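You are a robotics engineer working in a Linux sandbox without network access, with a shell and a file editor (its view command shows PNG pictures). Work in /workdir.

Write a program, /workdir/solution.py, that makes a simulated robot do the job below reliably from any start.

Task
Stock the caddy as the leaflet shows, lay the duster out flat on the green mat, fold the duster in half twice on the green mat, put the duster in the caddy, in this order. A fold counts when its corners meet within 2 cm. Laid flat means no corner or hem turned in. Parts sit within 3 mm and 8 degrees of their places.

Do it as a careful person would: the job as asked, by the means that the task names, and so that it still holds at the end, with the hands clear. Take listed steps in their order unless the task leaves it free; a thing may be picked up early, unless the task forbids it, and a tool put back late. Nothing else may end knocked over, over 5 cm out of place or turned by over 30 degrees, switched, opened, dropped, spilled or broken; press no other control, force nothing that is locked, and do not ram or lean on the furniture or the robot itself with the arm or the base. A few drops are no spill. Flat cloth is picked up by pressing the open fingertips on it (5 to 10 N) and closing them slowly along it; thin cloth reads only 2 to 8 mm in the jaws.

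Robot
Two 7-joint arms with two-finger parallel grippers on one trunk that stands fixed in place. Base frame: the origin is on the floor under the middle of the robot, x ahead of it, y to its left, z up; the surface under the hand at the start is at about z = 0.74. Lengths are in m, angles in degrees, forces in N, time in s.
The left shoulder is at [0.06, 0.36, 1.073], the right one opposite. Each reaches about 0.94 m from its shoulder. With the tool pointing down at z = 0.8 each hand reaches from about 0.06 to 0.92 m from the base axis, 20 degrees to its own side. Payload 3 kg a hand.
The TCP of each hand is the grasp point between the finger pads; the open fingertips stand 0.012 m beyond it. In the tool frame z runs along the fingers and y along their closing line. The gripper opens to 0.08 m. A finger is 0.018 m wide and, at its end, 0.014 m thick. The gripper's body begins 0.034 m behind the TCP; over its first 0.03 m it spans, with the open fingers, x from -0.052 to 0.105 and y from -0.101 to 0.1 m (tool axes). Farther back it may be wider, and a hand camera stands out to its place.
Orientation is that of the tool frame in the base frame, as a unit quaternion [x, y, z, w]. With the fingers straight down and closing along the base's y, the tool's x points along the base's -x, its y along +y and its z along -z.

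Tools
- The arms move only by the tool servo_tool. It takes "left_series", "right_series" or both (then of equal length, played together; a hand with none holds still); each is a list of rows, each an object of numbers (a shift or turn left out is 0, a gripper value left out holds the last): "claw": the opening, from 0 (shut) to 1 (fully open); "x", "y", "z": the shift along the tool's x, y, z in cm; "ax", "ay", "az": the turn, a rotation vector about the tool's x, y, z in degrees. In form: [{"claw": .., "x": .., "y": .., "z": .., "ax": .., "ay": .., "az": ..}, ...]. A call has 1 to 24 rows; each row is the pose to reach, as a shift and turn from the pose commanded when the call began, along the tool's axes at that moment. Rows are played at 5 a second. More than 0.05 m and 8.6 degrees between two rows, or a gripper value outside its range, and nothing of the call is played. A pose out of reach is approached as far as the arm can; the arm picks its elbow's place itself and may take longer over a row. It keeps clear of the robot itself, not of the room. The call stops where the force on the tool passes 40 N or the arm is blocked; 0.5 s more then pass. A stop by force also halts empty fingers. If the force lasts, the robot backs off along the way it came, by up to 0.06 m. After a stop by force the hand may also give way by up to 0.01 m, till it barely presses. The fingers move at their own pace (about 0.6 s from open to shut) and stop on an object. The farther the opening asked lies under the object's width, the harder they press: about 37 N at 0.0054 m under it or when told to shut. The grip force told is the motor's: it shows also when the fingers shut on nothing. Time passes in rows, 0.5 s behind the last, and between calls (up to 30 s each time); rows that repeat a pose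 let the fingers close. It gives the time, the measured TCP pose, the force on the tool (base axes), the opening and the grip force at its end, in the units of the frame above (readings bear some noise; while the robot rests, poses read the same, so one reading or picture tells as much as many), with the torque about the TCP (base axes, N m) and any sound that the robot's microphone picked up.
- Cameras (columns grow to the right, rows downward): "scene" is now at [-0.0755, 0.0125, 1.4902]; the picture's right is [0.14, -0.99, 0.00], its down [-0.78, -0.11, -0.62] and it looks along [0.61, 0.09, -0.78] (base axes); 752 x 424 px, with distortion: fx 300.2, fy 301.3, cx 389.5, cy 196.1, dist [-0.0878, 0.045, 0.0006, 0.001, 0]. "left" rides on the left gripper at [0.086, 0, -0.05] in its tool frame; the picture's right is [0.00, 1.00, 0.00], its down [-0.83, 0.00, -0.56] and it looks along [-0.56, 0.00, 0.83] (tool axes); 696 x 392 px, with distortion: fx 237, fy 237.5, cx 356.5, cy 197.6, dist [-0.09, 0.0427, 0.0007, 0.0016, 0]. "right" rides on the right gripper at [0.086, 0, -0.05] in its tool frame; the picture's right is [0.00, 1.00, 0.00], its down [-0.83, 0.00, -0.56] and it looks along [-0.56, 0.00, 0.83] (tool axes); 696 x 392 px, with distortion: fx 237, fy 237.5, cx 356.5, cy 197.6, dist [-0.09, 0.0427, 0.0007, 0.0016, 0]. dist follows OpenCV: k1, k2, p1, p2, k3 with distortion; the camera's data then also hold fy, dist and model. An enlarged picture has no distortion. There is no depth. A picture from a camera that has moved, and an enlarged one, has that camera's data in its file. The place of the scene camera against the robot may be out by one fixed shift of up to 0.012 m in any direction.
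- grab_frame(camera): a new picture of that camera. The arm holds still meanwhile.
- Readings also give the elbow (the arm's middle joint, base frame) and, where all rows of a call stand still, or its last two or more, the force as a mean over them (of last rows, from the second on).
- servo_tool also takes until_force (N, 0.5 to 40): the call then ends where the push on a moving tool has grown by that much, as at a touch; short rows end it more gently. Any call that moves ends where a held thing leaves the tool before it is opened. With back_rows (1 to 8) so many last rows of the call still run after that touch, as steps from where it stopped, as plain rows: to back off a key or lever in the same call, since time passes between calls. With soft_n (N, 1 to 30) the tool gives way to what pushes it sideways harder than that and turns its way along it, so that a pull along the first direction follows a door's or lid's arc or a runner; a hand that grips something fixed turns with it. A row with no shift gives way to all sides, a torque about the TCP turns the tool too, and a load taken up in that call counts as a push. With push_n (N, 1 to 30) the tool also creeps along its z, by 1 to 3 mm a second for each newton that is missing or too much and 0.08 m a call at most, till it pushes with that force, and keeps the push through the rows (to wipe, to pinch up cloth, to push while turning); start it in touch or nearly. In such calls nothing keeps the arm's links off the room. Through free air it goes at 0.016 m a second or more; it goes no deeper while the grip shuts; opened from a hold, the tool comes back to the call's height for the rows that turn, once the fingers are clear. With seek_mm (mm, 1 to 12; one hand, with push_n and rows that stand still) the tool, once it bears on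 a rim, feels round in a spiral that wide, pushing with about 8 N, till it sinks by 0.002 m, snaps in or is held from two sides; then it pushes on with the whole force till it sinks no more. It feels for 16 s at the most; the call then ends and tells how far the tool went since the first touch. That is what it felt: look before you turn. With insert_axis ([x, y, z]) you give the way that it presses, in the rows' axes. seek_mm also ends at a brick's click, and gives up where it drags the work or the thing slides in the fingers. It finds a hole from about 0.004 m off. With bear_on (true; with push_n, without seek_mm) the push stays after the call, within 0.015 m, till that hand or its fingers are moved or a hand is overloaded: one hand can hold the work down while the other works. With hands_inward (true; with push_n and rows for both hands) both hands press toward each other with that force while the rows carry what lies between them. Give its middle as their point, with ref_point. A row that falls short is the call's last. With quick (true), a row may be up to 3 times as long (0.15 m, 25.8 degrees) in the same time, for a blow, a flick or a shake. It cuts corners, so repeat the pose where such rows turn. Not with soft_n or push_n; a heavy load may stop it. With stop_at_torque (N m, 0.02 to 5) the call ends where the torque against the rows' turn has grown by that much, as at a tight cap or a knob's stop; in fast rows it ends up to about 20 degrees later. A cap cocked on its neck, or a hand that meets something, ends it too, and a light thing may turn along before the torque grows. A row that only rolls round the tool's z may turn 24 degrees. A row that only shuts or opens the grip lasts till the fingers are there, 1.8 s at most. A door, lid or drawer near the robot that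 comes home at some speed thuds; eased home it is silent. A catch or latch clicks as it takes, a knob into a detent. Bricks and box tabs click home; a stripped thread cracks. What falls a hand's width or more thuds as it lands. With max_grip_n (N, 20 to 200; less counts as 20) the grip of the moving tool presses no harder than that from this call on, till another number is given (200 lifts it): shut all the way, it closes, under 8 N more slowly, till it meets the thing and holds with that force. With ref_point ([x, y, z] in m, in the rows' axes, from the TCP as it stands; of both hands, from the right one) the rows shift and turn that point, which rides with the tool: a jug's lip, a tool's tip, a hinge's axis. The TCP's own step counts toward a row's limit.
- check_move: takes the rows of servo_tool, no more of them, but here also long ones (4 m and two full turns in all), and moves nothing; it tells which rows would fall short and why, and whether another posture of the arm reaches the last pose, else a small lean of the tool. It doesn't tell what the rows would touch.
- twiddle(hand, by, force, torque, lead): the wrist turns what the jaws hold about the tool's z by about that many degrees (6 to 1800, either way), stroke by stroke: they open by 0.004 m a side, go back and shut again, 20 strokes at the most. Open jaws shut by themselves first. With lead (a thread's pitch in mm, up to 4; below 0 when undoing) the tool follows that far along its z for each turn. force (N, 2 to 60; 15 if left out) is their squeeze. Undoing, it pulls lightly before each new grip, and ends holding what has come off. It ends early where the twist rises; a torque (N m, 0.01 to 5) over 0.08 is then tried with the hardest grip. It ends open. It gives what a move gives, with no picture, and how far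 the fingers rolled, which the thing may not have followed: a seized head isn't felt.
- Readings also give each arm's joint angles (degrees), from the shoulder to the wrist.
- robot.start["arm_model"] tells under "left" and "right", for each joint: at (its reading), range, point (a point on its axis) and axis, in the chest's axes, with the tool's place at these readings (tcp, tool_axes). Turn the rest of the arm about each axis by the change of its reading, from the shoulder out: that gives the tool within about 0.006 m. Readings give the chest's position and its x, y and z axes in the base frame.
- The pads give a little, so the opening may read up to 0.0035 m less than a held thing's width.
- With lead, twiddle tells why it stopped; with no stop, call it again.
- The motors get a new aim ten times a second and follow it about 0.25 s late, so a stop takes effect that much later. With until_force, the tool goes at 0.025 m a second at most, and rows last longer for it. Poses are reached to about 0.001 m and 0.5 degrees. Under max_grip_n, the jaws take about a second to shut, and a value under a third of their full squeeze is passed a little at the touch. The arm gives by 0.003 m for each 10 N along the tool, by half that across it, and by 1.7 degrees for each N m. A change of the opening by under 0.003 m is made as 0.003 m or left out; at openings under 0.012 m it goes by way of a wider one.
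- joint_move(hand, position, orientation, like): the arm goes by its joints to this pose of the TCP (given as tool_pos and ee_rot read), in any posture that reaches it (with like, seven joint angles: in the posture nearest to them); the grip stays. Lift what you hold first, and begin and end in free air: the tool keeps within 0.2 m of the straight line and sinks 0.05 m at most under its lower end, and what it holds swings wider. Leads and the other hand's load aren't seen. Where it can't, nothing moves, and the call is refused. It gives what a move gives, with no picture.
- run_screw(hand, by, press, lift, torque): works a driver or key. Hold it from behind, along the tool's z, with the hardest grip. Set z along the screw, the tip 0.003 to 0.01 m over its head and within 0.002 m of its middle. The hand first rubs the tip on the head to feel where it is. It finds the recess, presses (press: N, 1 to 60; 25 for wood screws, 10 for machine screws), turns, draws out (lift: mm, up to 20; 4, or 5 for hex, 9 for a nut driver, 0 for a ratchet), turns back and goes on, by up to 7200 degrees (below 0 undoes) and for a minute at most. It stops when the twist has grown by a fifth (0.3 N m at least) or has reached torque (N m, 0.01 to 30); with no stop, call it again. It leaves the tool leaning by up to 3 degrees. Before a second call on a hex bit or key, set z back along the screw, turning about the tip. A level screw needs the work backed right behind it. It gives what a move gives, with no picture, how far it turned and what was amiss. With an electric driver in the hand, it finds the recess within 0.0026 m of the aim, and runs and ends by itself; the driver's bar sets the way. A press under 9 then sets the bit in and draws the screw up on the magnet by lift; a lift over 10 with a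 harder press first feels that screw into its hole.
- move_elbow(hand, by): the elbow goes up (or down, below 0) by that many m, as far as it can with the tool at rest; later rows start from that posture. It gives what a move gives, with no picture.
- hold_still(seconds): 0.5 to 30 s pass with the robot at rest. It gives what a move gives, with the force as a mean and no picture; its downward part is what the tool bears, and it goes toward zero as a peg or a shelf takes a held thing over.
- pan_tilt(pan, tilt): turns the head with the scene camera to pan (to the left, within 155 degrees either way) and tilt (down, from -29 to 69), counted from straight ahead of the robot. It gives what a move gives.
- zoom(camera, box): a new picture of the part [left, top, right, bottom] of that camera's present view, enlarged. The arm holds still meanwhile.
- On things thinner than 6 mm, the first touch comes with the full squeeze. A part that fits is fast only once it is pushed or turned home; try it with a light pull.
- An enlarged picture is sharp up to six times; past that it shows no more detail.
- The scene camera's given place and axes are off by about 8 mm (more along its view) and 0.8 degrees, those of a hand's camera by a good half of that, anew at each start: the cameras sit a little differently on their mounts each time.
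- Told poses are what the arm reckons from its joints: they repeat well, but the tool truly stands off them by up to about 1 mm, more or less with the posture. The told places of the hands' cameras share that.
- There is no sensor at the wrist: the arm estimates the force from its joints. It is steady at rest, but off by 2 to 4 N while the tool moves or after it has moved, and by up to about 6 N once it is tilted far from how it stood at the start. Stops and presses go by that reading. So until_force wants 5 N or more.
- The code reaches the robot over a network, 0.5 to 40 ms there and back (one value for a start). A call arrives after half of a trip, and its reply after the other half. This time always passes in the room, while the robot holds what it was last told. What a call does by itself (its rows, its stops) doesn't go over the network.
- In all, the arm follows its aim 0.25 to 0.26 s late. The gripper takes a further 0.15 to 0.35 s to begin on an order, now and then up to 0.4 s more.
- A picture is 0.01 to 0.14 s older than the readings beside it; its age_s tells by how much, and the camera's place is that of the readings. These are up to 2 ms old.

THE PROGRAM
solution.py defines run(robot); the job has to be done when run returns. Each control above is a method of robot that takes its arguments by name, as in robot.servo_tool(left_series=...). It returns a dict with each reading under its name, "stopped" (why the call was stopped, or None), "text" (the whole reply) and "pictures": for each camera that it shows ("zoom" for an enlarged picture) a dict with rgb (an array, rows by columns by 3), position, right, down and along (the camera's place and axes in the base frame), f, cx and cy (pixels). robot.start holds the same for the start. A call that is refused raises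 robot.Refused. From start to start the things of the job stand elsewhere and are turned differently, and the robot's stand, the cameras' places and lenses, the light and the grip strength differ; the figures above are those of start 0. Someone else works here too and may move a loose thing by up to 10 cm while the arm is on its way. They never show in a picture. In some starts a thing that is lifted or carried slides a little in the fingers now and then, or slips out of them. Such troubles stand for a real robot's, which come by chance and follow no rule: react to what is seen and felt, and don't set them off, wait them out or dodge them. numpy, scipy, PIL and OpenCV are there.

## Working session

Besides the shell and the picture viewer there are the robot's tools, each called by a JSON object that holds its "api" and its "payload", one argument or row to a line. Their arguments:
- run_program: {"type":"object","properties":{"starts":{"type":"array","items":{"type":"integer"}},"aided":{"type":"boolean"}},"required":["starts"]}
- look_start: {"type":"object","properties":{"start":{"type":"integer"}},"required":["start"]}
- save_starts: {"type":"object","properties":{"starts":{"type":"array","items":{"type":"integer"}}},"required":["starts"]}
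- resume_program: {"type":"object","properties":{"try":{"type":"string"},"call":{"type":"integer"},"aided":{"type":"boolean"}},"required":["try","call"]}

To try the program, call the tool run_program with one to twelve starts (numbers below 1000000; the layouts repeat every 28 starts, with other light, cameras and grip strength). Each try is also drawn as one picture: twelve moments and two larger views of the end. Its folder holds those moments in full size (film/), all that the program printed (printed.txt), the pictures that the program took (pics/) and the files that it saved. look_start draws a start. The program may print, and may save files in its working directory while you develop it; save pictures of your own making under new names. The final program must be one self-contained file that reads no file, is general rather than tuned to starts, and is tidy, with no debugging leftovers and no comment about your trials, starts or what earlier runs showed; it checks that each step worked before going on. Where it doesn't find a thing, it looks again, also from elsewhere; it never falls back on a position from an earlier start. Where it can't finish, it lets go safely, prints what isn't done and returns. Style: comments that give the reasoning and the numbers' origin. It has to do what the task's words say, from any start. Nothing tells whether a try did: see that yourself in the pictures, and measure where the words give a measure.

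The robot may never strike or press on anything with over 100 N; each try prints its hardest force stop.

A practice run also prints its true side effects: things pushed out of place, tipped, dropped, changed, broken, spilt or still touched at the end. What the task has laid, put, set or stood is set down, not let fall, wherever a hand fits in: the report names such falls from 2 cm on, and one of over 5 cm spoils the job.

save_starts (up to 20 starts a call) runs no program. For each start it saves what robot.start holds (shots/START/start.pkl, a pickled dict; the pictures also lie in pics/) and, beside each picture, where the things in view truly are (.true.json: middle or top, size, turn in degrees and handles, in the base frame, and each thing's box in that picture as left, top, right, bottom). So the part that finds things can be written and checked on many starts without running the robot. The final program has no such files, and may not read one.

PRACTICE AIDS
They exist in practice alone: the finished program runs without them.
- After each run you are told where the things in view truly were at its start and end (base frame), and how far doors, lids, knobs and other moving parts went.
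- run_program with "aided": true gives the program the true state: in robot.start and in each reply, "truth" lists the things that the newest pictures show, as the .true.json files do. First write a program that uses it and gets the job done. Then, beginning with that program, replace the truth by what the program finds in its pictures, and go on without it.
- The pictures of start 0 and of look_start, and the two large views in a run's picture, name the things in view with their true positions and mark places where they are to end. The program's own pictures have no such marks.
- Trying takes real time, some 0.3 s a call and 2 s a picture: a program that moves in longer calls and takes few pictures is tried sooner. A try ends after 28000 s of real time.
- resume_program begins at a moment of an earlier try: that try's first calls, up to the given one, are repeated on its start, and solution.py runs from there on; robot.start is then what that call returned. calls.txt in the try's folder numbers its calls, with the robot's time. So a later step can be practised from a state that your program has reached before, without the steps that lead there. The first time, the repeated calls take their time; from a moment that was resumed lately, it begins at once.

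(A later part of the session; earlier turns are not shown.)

```bash
cd /workdir && cat src/00_head.py src/10_geometry.py src/20_camera.py src/30_arm.py
```

```text
"""Stock the guitar care caddy, then lay out, fold and stow the duster.

Everything is worked out in the table's frame: its origin lies on the table top under the middle
of the green mat, x points away from the robot, y towards the caddy and z up. Lengths are in m and
angles in degrees, except that joint angles are in radians.
"""
import itertools
import math
from collections import namedtuple

import cv2
import numpy as np
from scipy import ndimage
from scipy.optimize import least_squares
from scipy.spatial.transform import Rotation, Slerp

HANDS = ("left", "right")
UP = np.array([0.0, 0.0, 1.0])

# From the robot's description.
TABLE_HEIGHT = 0.74
FULL_OPENING = 0.08
TIP = 0.012                                   # the fingertips stand this far beyond the TCP
CAMERA = np.array([0.086, 0.0, -0.05])        # a hand's camera in the tool frame
ROW_SHIFT, ROW_TURN, ROWS = 0.045, 7.8, 24    # a little under the limits of servo_tool

# Sizes of the things of the job, measured in close pictures and by touch.
MAT_HALF = np.array([0.16, 0.17])
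MAT_TOP = 0.002
TABLE = np.array([[-0.18, -0.185], [0.47, 0.515]])   # its near right corner and its far left one
RIM = 0.03                                    # height of the caddy
FELT = 0.006                                  # height of the caddy's floor
CADDY_HALF = np.array([0.128, 0.105])
SIDE = 0.25                                   # the duster is a square


class Unfinished(Exception):
    """A step of the job can't be done."""


# Colours relative to the grey of the table under the same light.
WHITE, BLACK, GRAPHITE = (1.2, 1.15, 1.1), (0.27, 0.26, 0.26), (0.42, 0.42, 0.43)
YELLOW, BRASS, RED, BLUE = (1.1, 0.85, 0.28), (0.8, 0.63, 0.3), (0.8, 0.3, 0.27), (0.33, 0.5, 0.8)
BLACK_TOP, WHITE_TOP = (BLACK, (0.48, 0.48, 0.48)), (WHITE, (1.6, 1.55, 1.5))
RED_TOP, BLUE_TOP = (RED, (1.3, 0.68, 0.64)), (BLUE, (0.6, 0.85, 1.25))
BORE = (0.19, 0.11, 0.03), (0.2, 0.17, 0.11), (0.6, 0.6, 0.6)

# The parts in the leaflet's order, which fills the row of holes from left to right. `hole` is the
# place along that row, `grip` the TCP's height over the part's foot, `top` the colours of its upper
# end, and `sections` its body and cap as (from height, to height, half width, colour).
Part = namedtuple("Part", "name hole grip square top sections")
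PARTS = [
    Part("guitar polish bottle", 0.0820, 0.063, False, BLACK_TOP, [(0, 0.063, 0.016, WHITE), (0.0713, 0.090, 0.0098, BLACK)]),
    Part("fret oil bottle", 0.0408, 0.052, False, BLACK_TOP, [(0, 0.052, 0.013, YELLOW), (0.0584, 0.074, 0.008, BLACK)]),
    Part("string wax stick", 0.0064, 0.058, False, RED_TOP, [(0, 0.068, 0.009, RED)]),
    Part("soundhole humidifier", -0.0253, 0.060, True, BLUE_TOP, [(0, 0.074, 0.0105, BLUE)]),
    Part("brass slide", -0.0600, 0.052, False, BORE, [(0, 0.060, 0.012, BRASS)]),
    Part("graphite tube", -0.0917, 0.056, False, WHITE_TOP, [(0, 0.038, 0.0075, GRAPHITE), (0.0426, 0.054, 0.0047, WHITE)]),
]
HOLE_ROW = 0.100                              # from the caddy's middle towards its far end
PLAY = 0.001                                  # a hole is this much wider than its part, each side


def girth(part):
    """Half the part's width."""
    return part.sections[0][2]


def stature(part):
    return part.sections[-1][1]

# ---------------------------------------------------------------------------------- geometry

def unit(v):
    return np.asarray(v, float) / np.linalg.norm(v)


def length(v):
    return float(np.linalg.norm(v))


def at(xy, z):
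    return np.array([xy[0], xy[1], z], float)


def way(degrees):
    return np.array([math.cos(math.radians(degrees)), math.sin(math.radians(degrees))])


def heading(v):
    return math.degrees(math.atan2(v[1], v[0]))


def leftward(v):
    return np.array([-v[1], v[0]])


def wrap(degrees, period=360):
    return (degrees + period / 2) % period - period / 2


def spin(degrees, axis=UP):
    return Rotation.from_rotvec(np.radians(degrees) * unit(axis)).as_matrix()


def angle_between(a, b):
    return math.degrees(Rotation.from_matrix(a.T @ b).magnitude())


def downward(side, lean=0.0):
    """Tool axes with the fingers down and the camera towards the heading `side`.

    `lean` tips the fingers towards the camera's side. It turns about the closing line, so both
    fingers stay level and can still grip an upright thing or press on the mat together."""
    return spin(side) @ spin(-lean, [0, 1, 0]) @ np.diag([1.0, -1.0, -1.0])


class Solid:
    """A box, or a cylinder along its third axis, that the arms keep clear of."""

    def __init__(self, centre, half, axes=np.eye(3), rod=False):
        self.centre, self.half, self.axes, self.rod = np.array(centre), np.array(half), axes, rod

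    def distance(self, points):
        local = np.abs((points - self.centre) @ self.axes)
        if self.rod:
            local[..., 0] = local[..., 1] = np.hypot(local[..., 0], local[..., 1])
        out = local - self.half
        if self.rod:
            out = out[..., 1:]
        return np.linalg.norm(np.maximum(out, 0), axis=-1) + np.minimum(out.max(-1), 0)


def block(x, y, top):
    """The box that stands on the table between these x and these y."""
    return Solid([np.mean(x), np.mean(y), top / 2], [np.ptp(x) / 2, np.ptp(y) / 2, top / 2])


# ----------------------------------------------------------------------------------- cameras

class View:
    """A picture with its camera's place and axes (right, down, along) and the table's grey in it."""

    def __init__(self, camera, picture, position, axes, grey, opening):
        self.camera, self.picture, self.position, self.axes, self.grey = camera, picture, position, axes, grey
        self.rgb = np.asarray(picture["rgb"], np.float32)
        self.focal = np.array([picture["f"], picture.get("fy", picture["f"])])
        self.middle = np.array([picture["cx"], picture["cy"]])
        self.dist = picture.get("dist", [0.0] * 5)
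        self.shades = np.log(cv2.GaussianBlur(self.rgb, (0, 0), 0.6) / np.float32(grey) + 0.08)
        self.likenesses = {}
        self.opening = opening

    def pixels(self, points):
        """Where the points show in the picture, and whether they do."""
        local = (np.asarray(points) - self.position) @ self.axes
        depth = np.maximum(local[..., 2], 1e-3)
        x, y = local[..., 0] / depth, local[..., 1] / depth
        k1, k2, p1, p2 = self.dist[:4]
        r2 = x * x + y * y
        k = 1 + k1 * r2 + k2 * r2 * r2
        uv = np.stack([x * k + 2 * p1 * x * y + p2 * (r2 + 2 * x * x),
                       y * k + p1 * (r2 + 2 * y * y) + 2 * p2 * x * y], -1) * self.focal + self.middle
        seen = (local[..., 2] > 0.02) & (uv >= 0).all(-1) & (uv <= np.array(self.rgb.shape[1::-1]) - 1).all(-1)
        if self.camera in HANDS:
            # The fingers, 0.105 from the camera, begin 17 degrees below its axis, and the body at 37.
            seen &= y < np.where(np.abs(x) < self.opening / 2 / 0.105, math.tan(math.radians(36)), math.tan(math.radians(15.5)))
        return uv, seen

    def colours(self, points, image=None):
        """The colours at these points (or the values of another image of the same size)."""
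        image = self.rgb if image is None else image
        uv, seen = self.pixels(points)
        layers = image.reshape(image.shape[:2] + (-1,))
        values = np.stack([ndimage.map_coordinates(layers[..., i], [uv[..., 1], uv[..., 0]], order=1, mode="nearest")
                           for i in range(layers.shape[2])], -1)
        return (values if image.ndim == 3 else values[..., 0]), seen

    def likeness(self, colour):
        """From 0 to 1 for each pixel. Shade changes brightness far more than hue, so hue counts more."""
        if colour not in self.likenesses:
            off = self.shades - np.log(np.float32(colour) + 0.08)
            light = off.mean(-1)
            hue = np.linalg.norm(off - light[..., None], axis=-1)
            coloured = np.ptp(colour) > 0.2 * max(colour)
            self.likenesses[colour] = 1 / (1 + (light / (0.55 if coloured else 0.35)) ** 4 + (hue / (0.22 if coloured else 0.1)) ** 4)
        return self.likenesses[colour]


def level_grid(centre, half, z, step):
    """Points on a level plane; rows run along x and columns along y."""
    half = np.broadcast_to(half, 2)
    x, y = (centre[i] + np.arange(-round(half[i] / step), round(half[i] / step) + 1) * step for i in (0, 1))
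    return np.stack(np.broadcast_arrays(x[:, None], y[None, :], z), -1).astype(float)


def blobs(mask):
    """The connected parts of a mask, largest first."""
    labels, count = ndimage.label(mask)
    order = np.argsort(-np.bincount(labels.ravel(), minlength=count + 1)[1:])
    return (labels == i + 1 for i in order)


def edge_offsets(view, points, normals, reach, signal, contrast, run=0.003):
    """How far along its normal from each point `signal` of the colour falls; NaN where it doesn't.

    The profile is averaged over `run` either way along the edge, against the grain of the picture."""
    steps = np.linspace(-reach, reach, 41)
    along = np.cross(normals, UP)[:, None, None] * np.linspace(-run, run, 5)[None, None, :, None]
    rgb, seen = view.colours(points[:, None, None] + normals[:, None, None] * steps[None, :, None, None] + along)
    profiles = signal(rgb).mean(2)
    offsets = np.full(len(points), np.nan)
    for i, profile in enumerate(profiles):
        inside, outside = np.median(profile[:7]), np.median(profile[-7:])
        level = profile - (inside + outside) / 2
        falls = np.flatnonzero((level[:-1] > 0) & (level[1:] <= 0))
        if seen[i].all() and inside - outside > contrast and len(falls) == 1:
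            j = falls[0]
            offsets[i] = steps[j] + (steps[1] - steps[0]) * level[j] / (level[j] - level[j + 1])
    return offsets


def greenness(rgb):
    """High on the mat, and about nil on all that borders on it: grey table, wood, floor, duster."""
    return np.maximum(0, 2 * rgb[..., 1] - rgb[..., 0] - np.maximum(rgb[..., 0], rgb[..., 2]))


def soften(misses):
    """Residuals whose squares grow ever more slowly beyond 1, so that stray points count little."""
    return np.sign(misses) * np.sqrt(np.log1p(misses ** 2))


# -------------------------------------------------------------------------------------- arms

def hand_points(opening):
    """Points on the outside of the gripper in the tool frame, close enough to meet a thin tube.

    The body is 0.064 thick; only its plug and the camera stand out to the told limits."""
    body = itertools.product(np.linspace(-0.032, 0.032, 6), np.linspace(-0.101, 0.101, 17), [-0.034])
    shoulders = itertools.product([-0.032, 0.032], np.linspace(-0.101, 0.101, 5), [-0.1])
    plug = itertools.product([-0.052], [-0.03, 0.0, 0.03], [-0.045, -0.1])
    camera = itertools.product([0.05, 0.065, 0.08, 0.093, 0.105], [-0.024, -0.008, 0.008, 0.024], [-0.034])
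    profile = [(0, TIP), (0.007, TIP), (0.014, TIP), (0.014, -0.004), (0.021, -0.015), (0.028, -0.025)]
    fingers = [(x, s * (opening / 2 + y), z) for x in (-0.009, 0, 0.009) for s in (-1, 1) for y, z in profile]
    return np.array([*body, *shoulders, *plug, *camera, (0.112, 0, -0.07), *fingers])


class Arm:
    """Kinematics of one arm from robot.start["arm_model"], for many postures at once."""

    # Balls that fill the hand and the wrist: x, y, z in the tool frame, and the radius.
    HAND_BALLS = np.array([[0, 0, -0.012, 0.026], [0.086, 0, -0.055, 0.028], [-0.035, 0, -0.075, 0.02]]
                          + [[0, y, -0.066, 0.036] for y in (-0.07, -0.035, 0, 0.035, 0.07)]
                          + [[0, 0, -0.13, 0.05], [0, 0, -0.185, 0.055], [0, 0, -0.24, 0.055]])
    RADII = np.r_[HAND_BALLS[:, 3], 0.075, 0.07, 0.065, 0.065, 0.08, 0.07, 0.07, 0.08]
    # The robot gives the wrist and the forearm's end this much more room, and may stall an arm for it.
    BERTHS = np.r_[[0] * len(HAND_BALLS), 0.042, 0.025, [0] * 6]

    def __init__(self, model, origin, axes):
        self.zero = np.radians(model["at"])
        self.low, self.high = np.radians(model["range"]).T
        self.points = np.array(model["point"]) @ axes.T + origin
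        self.axes = np.array([unit(axes @ a) for a in model["axis"]])
        self.tcp = axes @ model["tcp"] + origin
        self.tool = Rotation.from_matrix(axes @ np.transpose(model["tool_axes"])).as_matrix()
        self.shoulder = self.points[0]

    def forward(self, q):
        """TCP, tool axes, and the point and axis of each joint."""
        turn, shift = np.tile(np.eye(3), (len(q), 1, 1)), np.zeros((len(q), 3))
        points, axes = np.zeros((2, len(q), 7, 3))
        for i in range(7):
            points[:, i], axes[:, i] = turn @ self.points[i] + shift, turn @ self.axes[i]
            cross, by = np.cross(np.eye(3), self.axes[i]), (q[:, i] - self.zero[i])[:, None, None]
            turn = turn @ (np.eye(3) + np.sin(by) * cross + (1 - np.cos(by)) * (cross @ cross))
            shift = points[:, i] - turn @ self.points[i]
        return turn @ self.tcp + shift, turn @ self.tool, points, axes

    def guess(self, p, R):
        """The elbow-up posture, swung towards p and rolled towards R."""
        q = np.tile(np.radians([0.0, 15, 0, 125, 0, 40, 0]), (len(p), 1))
        tcp, tool, _, axes = (a[0] for a in self.forward(q[:1]))
        out = p - self.shoulder
        swing = wrap(np.degrees(np.arctan2(out[:, 1], out[:, 0])) - heading(tcp - self.shoulder))
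        roll = np.degrees(np.arctan2(R[:, 1, 1], R[:, 0, 1])) - heading(tool[:, 1]) - swing
        middle = np.degrees(self.low[6] + self.high[6]) / 2
        q[:, 0] = np.radians(swing * np.sign(axes[0, 2]))
        q[:, 6] = np.radians(middle + wrap(roll * np.sign(axes[6, 2]) - middle))
        return q

    def solve(self, p, R, q, steps=12):
        """Postures near q that bring the tool to p and R, and by how much they miss.

        Damped least squares; the spare freedom keeps the elbow upright, as the robot does."""
        for _ in range(steps):
            q = np.clip(q, self.low, self.high)
            tcp, tool, points, axes = self.forward(q)
            miss = np.c_[p - tcp, 0.3 * Rotation.from_matrix(R @ tool.transpose(0, 2, 1)).as_rotvec()]
            J = np.concatenate([np.cross(axes, tcp[:, None] - points), 0.3 * axes], 2).transpose(0, 2, 1)
            wish = -0.3 * q * [0, 0, 1, 0, 0, 0, 0]
            step = np.linalg.solve(J @ J.transpose(0, 2, 1) + 3e-4 * np.eye(6), miss[..., None] - J @ wish[..., None])
            step = (J.transpose(0, 2, 1) @ step)[..., 0] + wish
            q = q + step / np.maximum(1, np.abs(step).max(1) / 0.4)[:, None]
        return np.clip(q, self.low, self.high), np.linalg.norm(miss, axis=1)

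    def strain(self, q):
        """0 in the free range; 1 for each joint at its limit or for an elbow all but straight."""
        low = np.where(np.arange(7) == 3, np.radians(30), self.low)
        room = np.degrees(np.minimum(q - low, self.high - q)) / [15, 15, 15, 9, 15, 15, 20]
        return (np.maximum(0, 1 - room) ** 2).sum(-1)

    def balls(self, q):
        """Centres of the balls that fill the arm, from the fingers up to the shoulder."""
        tcp, tool, points, _ = self.forward(q)
        shoulder, upper, elbow, wrist = points[:, 0], points[:, 2], points[:, 3], points[:, 5]
        links = [wrist + (elbow - wrist) * f for f in (0, 0.25, 0.5, 0.75, 1)]
        links += [shoulder + (upper - shoulder) * f for f in (0.8, 0.4, 0)]
        return np.concatenate([tcp[:, None] + self.HAND_BALLS[:, :3] @ tool.transpose(0, 2, 1), np.stack(links, 1)], 1)


def arms_apart(balls, others):
    """The gap between two arms for each pair of postures, and what the berths leave of it."""
    gaps = np.linalg.norm(balls[:, :, None] - others[:, None], axis=-1) - Arm.RADII[:, None] - Arm.RADII
    return gaps.min((1, 2)), (gaps - np.maximum(Arm.BERTHS[:, None], Arm.BERTHS)).min((1, 2))


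def other(hand):
    return HANDS[hand == "left"]


class Rig:
    """The robot as seen from the table: readings, pictures, planning and moves."""

    def __init__(self, robot):
        self.robot, self.last = robot, robot.start
        self.mounts = {hand: np.zeros(6) for hand in HANDS}   # each camera's shift and turn off its told place
        self.greys = {camera: np.full(3, 140.0) for camera in HANDS + ("scene",)}
        self.loads = {hand: np.zeros((0, 3)) for hand in HANDS}   # points of what a hand holds, in its frame
        self.solids = {}
        self.set_frame(np.array([0, 0, TABLE_HEIGHT]), np.eye(3))

    def set_frame(self, origin, axes):
        self.origin, self.axes = origin, axes
        start = self.robot.start
        chest = axes.T @ (start["chest position"] - origin), axes.T @ np.transpose(start["chest axes"])
        self.arms = {hand: Arm(start["arm_model"][hand], *chest) for hand in HANDS}

    def shift_frame(self, shift, turn):
        self.set_frame(self.origin + self.axes @ shift, self.axes @ spin(turn))

    def call(self, name, **arguments):
        try:
            reply = getattr(self.robot, name)(**arguments)
        except self.robot.Refused as refusal:
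            return {"stopped": "refused: %s" % refusal}
        if "left_tool_pos" in reply:
            self.last = reply
        return reply

    # Readings and pictures.

    def pose(self, hand):
        return (self.axes.T @ (self.last[hand + "_tool_pos"] - self.origin),
                self.axes.T @ Rotation.from_quat(self.last[hand + "_ee_rot"]).as_matrix())

    def joints(self, hand):
        return np.radians(self.last[hand + "_joint angles"])[None]

    def opening(self, hand):
        return self.last[hand + "_width"]

    def force(self, hand):
        return self.axes.T @ self.last[hand + "_ft_force"]

    def view(self, camera, picture):
        position = self.axes.T @ (picture["position"] - self.origin)
        axes = self.axes.T @ np.stack([picture[k] for k in ("right", "down", "along")], 1)
        if camera in HANDS:
            mount = self.mounts[camera]
            position, axes = position + axes @ mount[:3], axes @ Rotation.from_rotvec(mount[3:]).as_matrix()
        return View(camera, picture, position, axes, self.greys[camera], self.opening(camera) if camera in HANDS else 0)

    def look(self, camera):
        return self.view(camera, self.call("grab_frame", camera=camera)["pictures"][camera])

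    def zoom(self, view, points):
        """An enlargement of the part of `view` that holds these points."""
        uv = view.pixels(np.reshape(points, (-1, 3)))[0]
        size = np.array(view.rgb.shape[1::-1])
        low = np.clip(uv.min(0), 0, size - 20)
        box = np.r_[low, np.clip(uv.max(0), low + 20, size)]
        return self.view(view.camera, self.call("zoom", camera=view.camera, box=box.tolist())["pictures"]["zoom"])

    # Planning.

    def clearance(self, hand, q, opening, ignore=()):
        """For each posture, the smallest gap between this arm and the things in the room."""
        arm = self.arms[hand]
        tcp, tool = arm.forward(q)[:2]
        points = tcp[:, None] + np.r_[hand_points(opening), self.loads[hand]] @ tool.transpose(0, 2, 1)
        balls = arm.balls(q)[:, 8:-3]
        gap = np.full(len(q), 0.1)
        for name, solid in self.solids.items():
            if name not in ignore:
                gap = np.minimum(gap, (solid.distance(balls) - arm.RADII[8:-3]).min(1))
                near = solid.distance(tcp) < 0.2
                gap[near] = np.minimum(gap[near], solid.distance(points[near]).min(1))
        return gap

    def weigh(self, hand, paths, opening=FULL_OPENING, ignore=(), start=None):
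        """Cost and postures of each path (a list of poses); a cost over 10 rules a path out.

        The cost rises to 5.5 as joints near their limits, and to 10 as a gap shrinks from 25 mm to nil."""
        arm = self.arms[hand]
        P, R = (np.array([[pose[i] for pose in path] for path in paths]) for i in (0, 1))
        q = arm.guess(P[:, 0], R[:, 0]) if start is None else np.repeat(start, len(P), 0)
        postures, cost = [], np.zeros(len(P))
        for k in range(P.shape[1]):
            q, miss = arm.solve(P[:, k], R[:, k], q, 12 if k else 25)
            tight = np.maximum(0, 1 - self.clearance(hand, q, opening, ignore) / 0.025)
            cost = np.maximum(cost, 5.5 * np.tanh(1.3 * arm.strain(q)) + 3000 * np.maximum(0, miss - 0.001) + 10 * tight ** 2)
            postures.append(q)
        return cost, np.stack(postures, 1)

    def effort(self, hand, q):
        """A small cost for how far the joints have to go to these postures."""
        return 0.2 * np.abs(q - self.joints(hand)).max(-1)

    # Moves.

    def play(self, tracks, **options):
        """Send rows of (position, axes, opening or None) for one hand or both; None unless stopped."""
        for first in range(0, max(map(len, tracks.values())), ROWS):
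            series = {}
            for hand, track in tracks.items():
                p0, R0 = self.pose(hand)
                if length(track[first][0] - p0) > 0.049 or angle_between(track[first][1], R0) > 8.4:
                    return "the %s arm has fallen short" % hand
                series[hand + "_series"] = rows = []
                for p, R, opening in track[first:first + ROWS]:
                    step = np.r_[100 * R0.T @ (p - p0), Rotation.from_matrix(R0.T @ R).as_rotvec(degrees=True)]
                    rows.append(dict(zip(("x", "y", "z", "ax", "ay", "az"), step.tolist())))
                    if opening is not None:
                        rows[-1]["claw"] = float(np.clip(opening / FULL_OPENING, 0, 1))
            stopped = self.call("servo_tool", **series, **options)["stopped"]
            if stopped:
                return stopped
        return None

    def glide(self, paths, speed=0.2, opening=None, ease=2, rest=0, **options):
        """Go through the poses of each hand's path in step, gathering speed over `ease` rows."""
        paths = {hand: [self.pose(hand)] + list(path) for hand, path in paths.items()}
        spans = np.max([[max(length(b[0] - a[0]) / min(speed / 5, ROW_SHIFT), angle_between(a[1], b[1]) / ROW_TURN, 1e-3)
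                         for a, b in zip(path, path[1:])] for path in paths.values()], 0)
        marks = np.r_[0, np.cumsum(spans)]
        count = math.ceil(marks[-1]) + 2 * (ease - 1)
        pace = np.minimum(ease, np.minimum(np.arange(1, count + 1), np.arange(count, 0, -1)))
        times = np.minimum(np.cumsum(pace) / pace.sum(), 1) * marks[-1]
        times = np.r_[times, [marks[-1]] * rest]
        tracks = {}
        for hand, path in paths.items():
            positions = np.stack([np.interp(times, marks, [p[i] for p, _ in path]) for i in range(3)], 1)
            axes = Slerp(marks, Rotation.from_matrix([R for _, R in path]))(times).as_matrix()
            tracks[hand] = [(p, R, opening) for p, R in zip(positions, axes)]
        return self.play(tracks, **options)

    def route(self, hand, goal, posture, floor=0.0, opening=FULL_OPENING):
        """Poses that lead to the goal over everything in the way, and their smallest gap.

        The hand rises, crosses as the joints would (which keeps the wrist's roll in range and the
        hand off its own shoulder) and comes down. The lowest crossing with room to spare is taken;
        if there is none, as along the wall, the hand is drawn in towards its shoulder on the way."""
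        arm, (p, R), least, best = self.arms[hand], self.pose(hand), np.inf, None
        others = self.arms[other(hand)].balls(self.joints(other(hand)))
        for pull, height in itertools.product((0, 0.08, 0.16), floor + np.array([0, 0.03, 0.06, 0.1, 0.14, 0.19, 0.24, 0.3, 0.36])):
            ends = np.array([at(p, max(p[2], height)), at(goal[0], max(goal[0][2], height))])
            q = arm.solve(ends, np.array([R, goal[1]]), np.r_[self.joints(hand), posture[None]])[0]
            share = np.linspace(0, 1, 13)[:, None]
            q = q[0] + (q[1] - q[0]) * share
            tcp, tool = arm.forward(q)[:2]
            tcp += pull * np.minimum(1, 4 * np.minimum(share, 1 - share)) * unit(arm.shoulder - ends.mean(0))
            tcp[:, 2] = ends[0, 2] + (ends[1, 2] - ends[0, 2]) * share[:, 0]
            q, miss = arm.solve(tcp, tool, q, 6)
            gaps = np.minimum(self.clearance(hand, q, opening), arms_apart(arm.balls(q), others)[1])
            gaps -= 3 * miss
            want = length(np.maximum(0, 0.025 - gaps))
            if want < least - 0.002:
                least, best = want, (list(zip(tcp, tool)) + [goal], gaps.min())
            if not want:
                break
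        return best

    def travel(self, hand, goal, posture=None, floor=0.0, opening=None, speed=0.22, alone=True):
        """Bring the tool to the goal through free air. The other arm makes way: at once if this one
        is to work alone, and else if it has to."""
        if posture is None:
            posture = self.weigh(hand, [[goal]])[1][0, 0]
        for attempt in range(3):
            span = max(self.opening(hand), opening or 0)
            path, gap = self.route(hand, goal, posture, floor, span)
            if (alone or gap < 0.015 or attempt) and not self.parked(other(hand)) and not len(self.loads[other(hand)]):
                self.park(other(hand))
                path = self.route(hand, goal, posture, floor, span)[0]
            if "left the tool" in (self.glide({hand: path}, speed, opening) or ""):
                return False
            if self.reached(hand, goal):
                return True
        return False

    def reached(self, hand, goal, within=0.005):
        p, R = self.pose(hand)
        return length(p - goal[0]) < within and angle_between(R, goal[1]) < 3

    def parking(self, hand):
        """A pose out to the arm's own side, higher than the leaflets, the tallest things about, and
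        far enough out for the upper arm to lean forward: upright, the shoulder's joints may swap roles."""
        swing = heading(self.axes[0]) + (60 if hand == "left" else -60)
        return at(self.arms[hand].shoulder[:2] + 0.62 * way(swing), 0.32), downward(swing + 180)

    def parked(self, hand):
        return length(self.pose(hand)[0] - self.parking(hand)[0]) < 0.03

    def park(self, hand):
        goal = self.parking(hand)
        for attempt in range(3):
            if self.parked(hand):
                break
            if attempt:
                # The robot stalls an arm that is too near the other one, till the hands part.
                (p, R), (q, S) = self.pose(hand), self.pose(other(hand))
                away = at(0.04 * unit((p - q)[:2]), 0.02)
                self.glide({hand: [(p + away, R)], other(hand): [(q + away * [-1, -1, 1], S)]}, 0.1)
            posture = self.weigh(hand, [[goal]])[1][0, 0]
            self.glide({hand: self.route(hand, goal, posture, opening=self.opening(hand))[0]}, 0.22)
            self.straighten(hand, 0.6)

    def straighten(self, hand, within):
        """Set the elbow upright again, as the plans have it, if it has wandered and there is room."""
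        q = self.joints(hand)
        upright = self.weigh(hand, [[self.pose(hand)]])[1][0]
        between = q + (upright - q) * np.linspace(0, 1, 9)[:, None]
        if np.abs(upright - q).max() > within and self.clearance(hand, between, self.opening(hand)).min() > 0.04:
            self.call("joint_move", hand=hand, position=self.last[hand + "_tool_pos"], orientation=self.last[hand + "_ee_rot"],
                      like=np.degrees(upright[0]).tolist())

    def set_opening(self, hands, opening, rows=4):
        """The fingers begin up to 0.75 s late, so the pose is repeated till they are there."""
        rows = [{"claw": float(opening / FULL_OPENING)}] * rows
        return self.call("servo_tool", **{hand + "_series": rows for hand in hands})["stopped"]


def vantage(target, distance, side, lean):
    """The tool's pose from which its camera has the target in the middle of its free field.

    That field runs from the picture's top (-6 degrees off the tool's z) to the fingers (50)."""
    R = downward(side, lean)
    sight = R @ [-math.sin(math.radians(22)), 0, math.cos(math.radians(22))]
    return np.asarray(target) - distance * sight - R @ CAMERA, R


def look_from(rig, hands, target, distance, sides=range(0, 360, 15), leans=(22, 10, 0), opening=None):
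    """Look at the target from the first of the leans that comes easily to one of these hands."""
    options = []
    for hand in hands:
        poses = [vantage(target, distance, side, lean) for lean in leans for side in sides]
        cost, q = rig.weigh(hand, [[pose] for pose in poses])
        cost += rig.effort(hand, q[:, 0]) + 0.8 * np.repeat(np.arange(len(leans)), len(sides))
        i = np.argmin(cost)
        options.append((cost[i], hand, poses[i], q[i, 0]))
    _, hand, pose, posture = min(options, key=lambda option: option[0])
    rig.park(other(hand))
    rig.travel(hand, pose, posture, opening=opening)
    return rig.look(hand)
```

```bash
cd /workdir && cat src/40_table.py src/45_caddy.py src/50_parts.py
```

```text
# --------------------------------------------------------------------------------- the table

def mat_in(view):
    """Middle and heading of the mat in a picture of the room, or None."""
    step = 0.004
    grid = level_grid([0.5, 0], [0.55, 0.9], MAT_TOP, step)
    rgb, seen = view.colours(grid)
    green = ndimage.binary_opening(seen & (greenness(rgb) > 0.1 * rgb.sum(-1)), iterations=2)
    for blob in itertools.islice(blobs(green), 3):
        corners = cv2.boxPoints(cv2.minAreaRect(grid[blob][:, :2].astype(np.float32))).astype(float)
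        sides = corners[1] - corners[0], corners[2] - corners[1]
        if all(0.28 < length(side) < 0.38 for side in sides) and blob.sum() * step ** 2 > 0.06:
            # Of the mat's four headings, the table's x is the one that points away from the robot.
            middle = corners.mean(0)
            return middle, heading(middle) + wrap(heading(sides[0]) - heading(middle), 90)
    return None


def find_table(rig):
    """Set the table's frame roughly, from the head's camera."""
    found = mat_in(rig.view("scene", rig.robot.start["pictures"]["scene"]))
    for pan in (0, 30, -30, 60, -60):
        if found:
            break
        for hand in HANDS:
            rig.park(hand)
        rig.call("pan_tilt", pan=pan, tilt=52)
        found = mat_in(rig.look("scene"))
    if not found:
        raise Unfinished("the green mat is nowhere to be seen")
    rig.shift_frame(at(found[0], 0), found[1])
    keep_out(rig)


def keep_out(rig):
    """Behind the table stands the wall, and the benches to either side carry other people's work
    and leaflets; on the right it is an amplifier, low at its near corner. Until the caddy's half of
    the table has been looked at, it counts as full up to the height of the tallest part."""
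    rig.solids.update({"wall": block([0.47, 0.6], [-1.5, 1.5], 1.5),
                       "chassis": block([0.106, 0.47], [-1.5, -0.225], 0.05),
                       "valves": block([0.09, 0.47], [-1.5, -0.29], 0.16),
                       "transformer": block([0.18, 0.47], [-1.5, -0.23], 0.13),
                       "right leaflet": block([0.29, 0.47], [-1.5, -0.2], 0.275),
                       "left bench": block([-0.2, 0.47], [0.56, 1.5], 0.05),
                       "left leaflet": block([0.25, 0.47], [0.56, 1.5], 0.275),
                       "leaflet": block([0.185, 0.47], [0.05, 0.53], 0.275),
                       "unseen": block([-0.2, 0.47], [0.18, 0.56], 0.1)})


def mat_edges(view, reach):
    """Points of the mat's outline that show in the view, each with its side's outward normal."""
    normals = np.repeat([[1.0, 0, 0], [0, 1, 0], [-1, 0, 0], [0, -1, 0]], 20, 0)
    along = np.cross(UP, normals) * np.tile(np.linspace(-0.92, 0.92, 20), 4)[:, None]
    points = (normals + along) * at(MAT_HALF, 0) + MAT_TOP * UP
    offsets = edge_offsets(view, points, normals, reach, greenness, 20)
    found = np.isfinite(offsets)
    return (points + normals * offsets[:, None])[found], normals[found]


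def fit_mount(views, mount, reach, move_mat):
    """The camera's shift and turn, and the mat's, that best line up the mat's edges in all views."""
    sights = []
    for view in views:
        points, normals = mat_edges(view, reach)
        sights.append((view, (points - view.position) @ view.axes, normals))
    # Expected errors: the camera's as told; the mat's as left by the head's camera.
    spread = np.r_[[0.005] * 3, [0.01] * 3, [0.02, 0.02, 2.0] if move_mat else [3e-4, 3e-4, 0.05]]

    def misses(x):
        out = []
        for view, rays, normals in sights:
            origin = view.position + view.axes @ x[:3] - at(x[6:8], 0)
            rays = rays @ (view.axes @ Rotation.from_rotvec(x[3:6]).as_matrix()).T
            points = (origin + rays * ((MAT_TOP - origin[2]) / rays[:, 2:])) @ spin(x[8])
            out.append((points * normals).sum(1) - np.abs(normals[:, :2]) @ MAT_HALF)
        return np.concatenate(out)

    x = least_squares(lambda x: np.r_[soften(misses(x) / (reach / 6)), (x + np.r_[mount, 0, 0, 0]) / spread],
                      np.zeros(9), x_scale=spread).x
    return x, np.abs(misses(x))


def calibrate(rig, hand, move_mat):
    """Find how a hand's camera really sits, from views of the mat with the wrist rolled widely.

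    The told place is out by some 5 mm, which is more than the play of the parts in their holes."""
    for far in (0.36, 0.32, 0.40):
        # Far views tell the camera's turn; near ones, of one corner from both sides, tell its shift.
        tours = [[vantage([0, -0.06, 0], far, side - roll, 0), vantage(corner, 0.18, side - roll, 0), vantage([0, 0, 0], far, side, 15),
                  vantage(corner, 0.18, side + roll, 0), vantage([0, 0.12, 0], far, side + roll, 0)]
                 for side in range(0, 360, 20) for roll in (-75, 75) for corner in ([-0.13, -0.14, 0], [0.13, 0.14, 0], [-0.13, 0.14, 0])]
        cost, q = rig.weigh(hand, tours)
        best = np.argmin(cost + rig.effort(hand, q[:, 0]))
        views = []
        for pose, posture in zip(tours[best], q[best]):
            rig.travel(hand, pose, posture, opening=FULL_OPENING)
            views.append(rig.look(hand))
        for reach in (0.04, 0.015, 0.006, 0.005):
            x, misses = fit_mount(views, rig.mounts[hand], reach, move_mat)
            rig.mounts[hand] = rig.mounts[hand] + x[:6]
            if move_mat:
                rig.shift_frame(at(x[6:8], 0), x[8])
            views = [rig.view(hand, view.picture) for view in views]
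        if len(misses) > 110 and np.median(misses) < 0.001:
            # The table is lighter than the mat by these factors, whatever the camera's colour cast.
            rgb, seen = views[2].colours(level_grid([0, 0], MAT_HALF, MAT_TOP, 0.01))
            rig.greys[hand] = np.median(rgb[seen & (greenness(rgb) > 20)], 0) * [1.75, 1.27, 1.56]
            return [rig.view(hand, view.picture) for view in views]
    raise Unfinished("the %s camera can't be lined up with the mat" % hand)


# ------------------------------------------------------------------------ caddy and leaflet

class Caddy:
    """Where the caddy stands. Its own x runs from the tray to the row of holes."""

    TRAY_MIDDLE, TRAY_HALF = np.array([-0.025, 0.0]), np.array([0.097, 0.099])

    def __init__(self, middle, turn):
        self.middle, self.turn = np.array(middle, float), turn

    def place(self, local, z):
        local = np.asarray(local)
        xy = self.middle + local @ spin(self.turn)[:2, :2].T
        return np.concatenate([xy, np.full(local.shape[:-1] + (1,), z)], -1)

    def hole(self, part):
        return self.place([HOLE_ROW, part.hole], RIM)

    def solids(self):
        """The rack with the holes, and the tray's three other walls."""
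        pieces = {"rack": ([HOLE_ROW, 0], [0.028, CADDY_HALF[1]]), "near wall": ([0.003 - CADDY_HALF[0], 0], [0.003, CADDY_HALF[1]]),
                  "left wall": ([0, CADDY_HALF[1] - 0.003], [CADDY_HALF[0], 0.003]),
                  "right wall": ([0, 0.003 - CADDY_HALF[1]], [CADDY_HALF[0], 0.003])}
        return {name: Solid(self.place(middle, RIM / 2), at(half, RIM / 2), spin(self.turn)) for name, (middle, half) in pieces.items()}

    def local(self, points):
        return (np.asarray(points)[..., :2] - self.middle) @ spin(self.turn)[:2, :2]

    def in_tray(self, points, margin=0.0):
        return (np.abs(self.local(points) - self.TRAY_MIDDLE) < self.TRAY_HALF - margin).all(-1)

    def walls(self, points, margin=0.0):
        """Which of the places are on the wood round the tray."""
        return (np.abs(self.local(points)) < CADDY_HALF + margin).all(-1) & ~self.in_tray(points, margin)

    def floor(self, points):
        """The height at which a thing would rest at each of these places."""
        on_mat = (np.abs(np.asarray(points)[..., :2]) < MAT_HALF).all(-1)
        return np.select([self.in_tray(points), self.walls(points), on_mat], [FELT, RIM, MAT_TOP], 0.0)

    @classmethod
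    def pattern(cls, local):
        """1 where the top of the caddy is wood, 0 in the tray, in the holes and around it."""
        wood = (np.abs(local) < CADDY_HALF).all(-1) & ~(np.abs(local - cls.TRAY_MIDDLE) < cls.TRAY_HALF).all(-1)
        for part in PARTS:
            wood &= np.linalg.norm(local - [HOLE_ROW, part.hole], axis=-1) > girth(part) + PLAY
        return wood.astype(np.float32)


def woodness(rgb):
    """High on the caddy's lit top; low in its holes, on felt, table and mat."""
    return np.clip(rgb[..., 0] - np.maximum(rgb[..., 2], 0.8 * rgb[..., 1]), 0, 45)


def caddy_in(views):
    """The caddy's rough place, by matching the pattern of its top; None if it isn't in view."""
    step = 0.003
    grid = level_grid([0.03, 0.25], [0.33, 0.42], RIM, step)
    total, count = np.zeros((2,) + grid.shape[:2], np.float32)
    for view in views:
        rgb, seen = view.colours(grid)
        total += np.minimum(woodness(rgb) / 20, 1) * seen
        count += seen
    image = total / np.maximum(count, 1)
    local = level_grid([0, 0], 0.15, 0, step)[..., :2]
    best = 0.45, None
    for turn in np.arange(-40, 41, 2.0):
        pattern = Caddy.pattern(local @ spin(turn)[:2, :2])
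        match = cv2.matchTemplate(image, pattern, cv2.TM_CCOEFF) / (pattern.var() * pattern.size)
        i, j = np.unravel_index(np.argmax(match), match.shape)
        if match[i, j] > best[0]:
            best = match[i, j], Caddy(grid[i + len(local) // 2, j + len(local) // 2, :2], turn)
    return best[1]


def refine_caddy(caddy, view, empty, hidden=None):
    """The caddy's exact place from the rims of its empty holes and the edges of the rack round
    them; None if these aren't where `caddy` has them. `hidden` tells which points are covered."""
    local, outward = [], []
    for part in empty:
        half = girth(part) + PLAY
        for angle in np.arange(0, 360, 15.0):
            out, edge = way(angle), way(angle) * half
            if part.square:
                out = way(90 * round(angle / 90))
                edge = out * half + leftward(out) * wrap(angle, 90) / 60 * half
            local.append([HOLE_ROW, part.hole] + edge)
            outward.append(-out)
    for s in np.linspace(-1, 1, 15):
        local += [[CADDY_HALF[0], 0.095 * s], [0.072, 0.085 * s], [0.1 + 0.02 * s, -CADDY_HALF[1]]]
        outward += [[1, 0], [-1, 0], [0, -1]]
    local, outward = np.array(local), np.array(outward, float)
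    for reach in (0.005, 0.003, 0.002):
        points, normals = caddy.place(local, RIM), np.c_[outward, np.zeros(len(local))] @ spin(caddy.turn).T
        offsets = edge_offsets(view, points, normals, reach, woodness, 10, run=0.0008)
        free = view.pixels(points)[1] & (True if hidden is None else ~hidden(points))
        found = np.isfinite(offsets) & free
        if found.sum() < max(20, 0.3 * free.sum()):
            return None
        arms = points[found, :2] - caddy.middle
        slopes = np.c_[normals[found, :2], np.radians(arms[:, 0] * normals[found, 1] - arms[:, 1] * normals[found, 0])]
        fit = least_squares(lambda x: np.r_[soften((slopes @ x - offsets[found]) / (reach / 6)), x / [0.005, 0.005, 1]],
                            np.zeros(3), x_scale=[0.001, 0.001, 0.3])
        caddy = Caddy(caddy.middle + fit.x[:2], caddy.turn + fit.x[2])
    return caddy if np.median(np.abs(slopes @ fit.x - offsets[found])) < 0.0005 else None


def locate_caddy(rig, hand, views, empty):
    """Find the caddy in these views (or new ones), and measure it from close above its holes."""
    for target, distance in (([0.02, 0.33, 0], 0.38), ([0.02, 0.2, 0], 0.42), ([0.05, 0.36, 0], 0.42)):
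        caddy = caddy_in(views) if views else None
        if caddy:
            view = look_from(rig, [hand], caddy.place([HOLE_ROW, 0], RIM), 0.24)
            caddy = refine_caddy(caddy, view, empty)
        if caddy:
            return caddy
        views = [look_from(rig, [hand], target, distance)]
    raise Unfinished("the caddy can't be found")


def leaflet_in(views):
    """The leaflet's board as a solid, from the line where its white foot meets the table.

    The board is 0.42 wide and 0.265 high, and leans back by 20 degrees. None if no such line shows."""
    def whiteness(points):
        total, count = np.zeros((2,) + points.shape[:-1])
        for view in views:
            rgb, seen = view.colours(points)
            total += np.clip(rgb.min(-1) / view.grey.min() - 1, 0, 0.25) * seen
            count += seen
        return total / np.maximum(count, 1)

    slope = np.array([math.tan(math.radians(20)), 0, 1])
    x, turn, y = np.meshgrid(np.arange(0.15, 0.38, 0.002), np.arange(-12, 13.0), np.linspace(-0.16, 0.16, 25), indexing="ij")
    foot = np.stack([x - y * np.tan(np.radians(turn)), 0.29 + y, 0 * x], -1)
    step = (whiteness(foot + 0.006 * slope + [0.001, 0, 0]) - whiteness(foot - [0.004, 0, 0])).mean(-1)
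    i, j = np.unravel_index(np.argmax(step), step.shape)
    if step[i, j] < 0.06:
        return None
    axes = spin(turn[i, j, 0]) @ spin(20, [0, 1, 0])
    return Solid([x[i, j, 0], 0.29, 0] + axes @ [0.03, 0, 0.142], [0.03, 0.24, 0.145], axes)


# ------------------------------------------------------------------------- seeing the parts

class Placed:
    """A part somewhere: the middle of its foot, its axes (the third runs from foot to top), and
    how deep it stands in a hole."""

    def __init__(self, part, foot, axes=np.eye(3), sunk=0.0):
        self.part, self.foot, self.axes, self.sunk = part, np.array(foot, float), axes, sunk
        self.score = 0.0

    def point(self, height):
        return self.foot + height * self.axes[:, 2]

    def moved(self, old, new):
        """The part once the tool that holds it has gone from the old pose to the new."""
        turn = new[1] @ old[1].T
        return Placed(self.part, new[0] + turn @ (self.foot - old[0]), turn @ self.axes)

    def upright(self):
        return self.axes[2, 2] > 0.9

    def solids(self):
        """Body and cap, each drawn out over the shoulder between them."""
        ends = [0] + [low for low, *_ in self.part.sections[1:]] + [stature(self.part)]
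        return {(self.part.name, i): Solid(self.point((low + high) / 2), [half, half, (high - low) / 2], self.axes, not self.part.square)
                for i, (low, high, (_, _, half, _)) in enumerate(zip(ends, ends[1:], self.part.sections))}

    def hull(self, margin=0.0):
        """Rings of points round the part."""
        return self.foot + np.array([at(way(angle) * (girth(self.part) + margin), z) for angle in range(0, 360, 45)
                                     for z in np.linspace(-margin, stature(self.part) + margin, 5)]) @ self.axes.T

    def covers(self, view, points, margin=0.003):
        """Which of the points show within the part's outline in this view."""
        outline = cv2.convexHull(view.pixels(self.hull(margin))[0].astype(np.float32))
        return np.array([cv2.pointPolygonTest(outline, tuple(uv), False) >= 0 for uv in view.pixels(points)[0]])


def outline(part, eye, square):
    """The part's outline from `eye`, in its own frame: points, the ways out, and the colours inside."""
    normals = np.array([at(way(angle), 0) for angle in range(0, 360, 3)])
    points, outward, colours = [], [], []
    for low, high, half, colour in part.sections:
        ring = normals * half
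        if square:
            # A superellipse is close to this square with its rounded edges.
            ring = ring / (np.abs(normals) ** 9).sum(1, keepdims=True) ** (1 / 9)
        tangents = np.roll(ring, -1, 0) - np.roll(ring, 1, 0)
        facing = (np.cross(tangents, UP) * (eye - ring))[:, :2].sum(1) > 0
        edges = [(ring[i] + z * UP, UP, normals[i]) for i in np.flatnonzero(facing != np.roll(facing, 1))
                 for z in np.linspace(low + 0.003, high - 0.003, max(3, round((high - low) / 0.005)))]
        for z, end in [(low, -1)] + [(high, 1)] * (high == stature(part)):
            # An end that faces the eye shows its far rim against the background, else its near rim.
            rim = np.flatnonzero(facing != ((eye[2] - z) * end > 0))
            bevel = (0.0008 if square else 0.0003) * (z == 0 or end > 0)
            edges += [(ring[i] + z * UP - bevel * (normals[i] + end * UP), tangents[i], normals[i] + end * UP)
                      for i in rim if i % 4 == 0]
        for point, tangent, out in edges:
            across = unit(np.cross(tangent, point - eye))
            points.append(point)
            outward.append(across * np.sign(across @ out))
            colours.append(colour)
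    return np.array(points), np.array(outward), colours


def difference(a, b):
    """How much two sets of shades differ. A change of hue counts double."""
    light = (b - a).mean(-1)
    return np.hypot(light, 2 * np.linalg.norm(b - a - light[..., None], axis=-1))


def contrast(a, b):
    """From 0 to 1; a half for shades that differ by a quarter."""
    return 1 - 0.25 / (difference(a, b) + 0.25)


def part_scores(part, view, feet, axis):
    """How well the part would fit the view with its foot at each of these places; NaN if unseen.

    Its colours have to show on its front and on its upper end, and have to end at its outline."""
    axis = np.broadcast_to(axis, feet.shape)
    toward = view.position - feet
    toward = toward - (toward * axis).sum(-1, keepdims=True) * axis
    toward /= np.linalg.norm(toward, axis=1, keepdims=True) + 1e-9
    axes = np.stack([toward, np.cross(axis, toward), axis], 1)
    upright = axis[0, 2] > 0.9
    points, outward, colours = outline(part, np.array([0.17, 0, 0.3] if upright else [0.3, 0, 0.03]), False)
    terms, seen = [], []

    def sample(local, image):
        values, shown = view.colours(feet[:, None] + np.asarray(local) @ axes, image)
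        seen.append(shown.all(1))
        return values

    for low, high, half, colour in part.sections:
        # Near the foot and towards their sides, the glossy parts take on the grey of the table.
        front = [at(half * way(angle), z) for angle in (-35, 0, 35) for z in np.linspace(max(low, 0.015), high, 6)[1:-1]]
        mine = np.flatnonzero([c == colour for c in colours])[::2]
        inside, outside = (sample(points[mine] + step * outward[mine], view.shades) for step in (-0.0025, 0.003))
        terms += [sample(front, view.likeness(colour)).mean(1), contrast(inside, outside).mean(1) / 0.75,
                  1 - 0.8 * sample(points[mine] + 0.003 * outward[mine], view.likeness(colour)).mean(1) * (colour != WHITE)]
    if upright:
        # The upper end may catch the light or lie in the hand's shadow.
        top = [at(0.6 * half * way(angle), high) for angle in range(0, 360, 60)]
        terms.append(0.1 + 0.9 * np.max([sample(top, view.likeness(shade)) for shade in part.top], 0).mean(1))
    return np.where(np.all(seen, 0), np.prod(terms, 0) ** (2 / len(terms)), np.nan)


def agreed(scores):
    """One score from those of several views. A part may be half hidden in one, so the best counts
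    double; a place that only one view shows counts less, since a picture of the part may be there."""
    count = np.isfinite(scores).sum(0)
    scores = np.nan_to_num(scores)
    return (scores.sum(0) + 0.5 * scores.max(0)) / (np.maximum(count, min(1.5, len(scores))) + 0.5)


def edges_of(placed, view):
    """The part's outline in this view: points from its foot and the ways out, in the table's axes."""
    points, outward, _ = outline(placed.part, (view.position - placed.foot) @ placed.axes, placed.part.square)
    points, outward = points @ placed.axes.T, outward @ placed.axes.T
    shown = view.pixels(placed.foot + points)[1] & (points @ placed.axes[:, 2] >= placed.sunk - 0.001)
    return points[shown], outward[shown]


def shifted(placed, move):
    """The part after a shift and a turn (a rotation vector) about its foot."""
    return Placed(placed.part, placed.foot + move[:3], Rotation.from_rotvec(move[3:]).as_matrix() @ placed.axes, placed.sunk)


def fit_part(placed, views, freedoms, reaches=(0.003, 0.002, 0.0015, 0.001, 0.001)):
    """Draw the part's outline onto the nearest edges in the views.

    Each freedom is a move of the size that is to be expected. The score tells the share of the
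    outline that has found an edge."""
    freedoms, gone = np.array(freedoms, float), np.zeros(len(freedoms))
    for reach in reaches:
        slopes, offsets, weights = [], [], []
        for view in views:
            points, outward = edges_of(placed, view)
            steps = np.linspace(-reach, reach, 41)
            blur = max(reach / 5, 1.2 * length(placed.foot - view.position) / view.focal[0])
            inside, outside = (view.colours(placed.foot + points[:, None] + outward[:, None] * (steps + side)[:, None], view.shades)[0]
                               for side in (-blur, blur))
            strength = difference(inside, outside)
            best = np.argmax(strength * (1 - 0.5 * (steps / reach) ** 2), 1)
            slopes.append(np.c_[outward, np.cross(points, outward)] @ freedoms.T)
            offsets.append(steps[best])
            weights.append(np.clip(strength[np.arange(len(best)), best] / 0.15 - 0.3, 0, 1))
        slopes, offsets, weights = map(np.concatenate, (slopes, offsets, weights))
        if len(offsets) < 20:
            return shifted(placed, np.zeros(6))
        x = least_squares(lambda x: np.r_[0.5 * weights * soften((slopes @ x - offsets) / (reach / 4)), gone + x], 0 * gone).x
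        placed, gone = shifted(placed, x @ freedoms), gone + x
    placed.score = np.mean(weights * (np.abs(slopes @ x - offsets) < 0.0005))
    return placed


def settle(placed, views):
    """The exact place of a part at rest, and for the square one its turn."""
    if placed.upright():
        freedoms = np.diag([0.005, 0.005, 0.0005, 0, 0, 0.3])[[0, 1, 2, 5] if placed.part.square else [0, 1, 2]]
        starts = [Placed(placed.part, placed.foot, spin(turn), placed.sunk) for turn in range(0, 90, 18 if placed.part.square else 90)]
        return max((fit_part(start, views, freedoms) for start in starts), key=lambda fitted: fitted.score)
    # A fallen part may rest with one end on something.
    across = np.cross(UP, placed.axes[:, 2])
    freedoms = np.r_[np.diag([0.005, 0.005, 0.002, 0, 0, 0.15])[[0, 1, 2, 5]], [np.r_[0, 0, 0, 0.06 * across]]]
    return fit_part(placed, views, freedoms, (0.005, 0.004, 0.003, 0.002, 0.0015, 0.001, 0.001))


def lying(direction):
    """The axes of a part that lies with its top towards this heading."""
    return spin(direction) @ spin(90, [0, 1, 0])


def find_part(part, views, caddy, centre, half, others, fallen=False):
    """The best place for the part, upright or fallen, within `half` of the centre and off the others.

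    The likeliest places by colour are each fitted to the edges. The score is the product of both
    measures: over 0.35 for the part itself, and under 0.25 for other things."""
    spots = level_grid(centre, half, 0, 0.003).reshape(-1, 3)
    spots[:, 2] = caddy.floor(spots)

    def showing(points, colours):
        likely = np.max([np.prod(view.colours(points, view.likeness(colour)), 0) for view in views for colour in colours], 0)
        return likely >= min(0.3, likely.max())

    if fallen:
        # Look for the section that stands out more from the table.
        low, high, _, colour = max(part.sections, key=lambda section: difference(np.log(section[3]), 0))
        spots = spots + girth(part) * UP
        spots = spots[showing(spots + girth(part) * 0.7 * UP, [colour])]
        spots = spots[::1 + len(spots) // 2500]
        turns = np.array([lying(direction) for direction in range(0, 360, 12)])
        feet = (spots[:, None] - turns[:, :, 2] * (low + high) / 2).reshape(-1, 3)
        axes = np.tile(turns, (len(spots), 1, 1))
    else:
        holes = np.array([at(caddy.hole(host), FELT) for host in PARTS if girth(host) >= girth(part)])
        feet = np.r_[spots, holes[(np.abs(holes[:, :2] - centre[:2]) <= half).all(1)]]
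        feet = feet[showing(feet + stature(part) * UP, part.top)]
        axes = np.tile(np.eye(3), (len(feet), 1, 1))
    scores = agreed(np.array([part_scores(part, view, feet, axes[:, :, 2]) for view in views]))
    for solid in (solid for placed in others for solid in placed.solids().values()):
        scores *= solid.distance(feet + axes[:, :, 2] * stature(part) / 2) > girth(part) / 2
    # The duster's folds can pass for brass or for the yellow bottle, but no part lies amid its orange.
    around = (feet + axes[:, :, 2] * stature(part) / 2)[:, None] + 0.025 * np.array([at(way(angle), 0) for angle in range(0, 360, 45)])
    scores *= np.mean([orange(view, around, caddy)[0] for view in views], (0, 2)) < 0.3
    found = []
    while len(found) < 4 and (not found or scores.max() > 0.2):
        i = np.argmax(scores)
        placed = settle(Placed(part, feet[i], axes[i], 0 if fallen else caddy.floor(feet[i]) - feet[i, 2]), views)
        placed.score *= scores[i]
        found.append(placed)
        scores[np.linalg.norm(feet - feet[i], axis=1) < 0.015] = 0
    return max(found, key=lambda placed: placed.score)


def find_in_hand(expected, view, R, doubt):
    """Where the part is between the fingers, if known to about `doubt`. The pads keep it in their
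    plane and all but upright, but it may have slid down between them as far as they reach."""
    pivot = expected.point(expected.part.grip)
    swing, rock = (np.r_[np.cross(axis, expected.foot - pivot), axis] for axis in (R[:, 1], R[:, 0]))
    down, forward = np.r_[-expected.axes[:, 2], 0, 0, 0], np.r_[np.cross(R[:, 1], expected.axes[:, 2]), 0, 0, 0]
    small = [np.r_[doubt * R[:, 1], 0, 0, 0], doubt * forward, 0.005 * rock, 0.006 * swing]
    best = fit_part(expected, [view], small + [0.0003 * down], np.array([3, 2, 1.5, 1, 1]) * min(doubt / 2, 0.001))
    to_beat = best.score + 0.08
    if to_beat < 0.95:
        for slide in np.arange(0.003, 0.03, 0.003):
            fitted = fit_part(shifted(expected, slide * down), [view], small + [0.002 * down])
            if fitted.score > to_beat:
                best, to_beat = fitted, fitted.score
    return best
```

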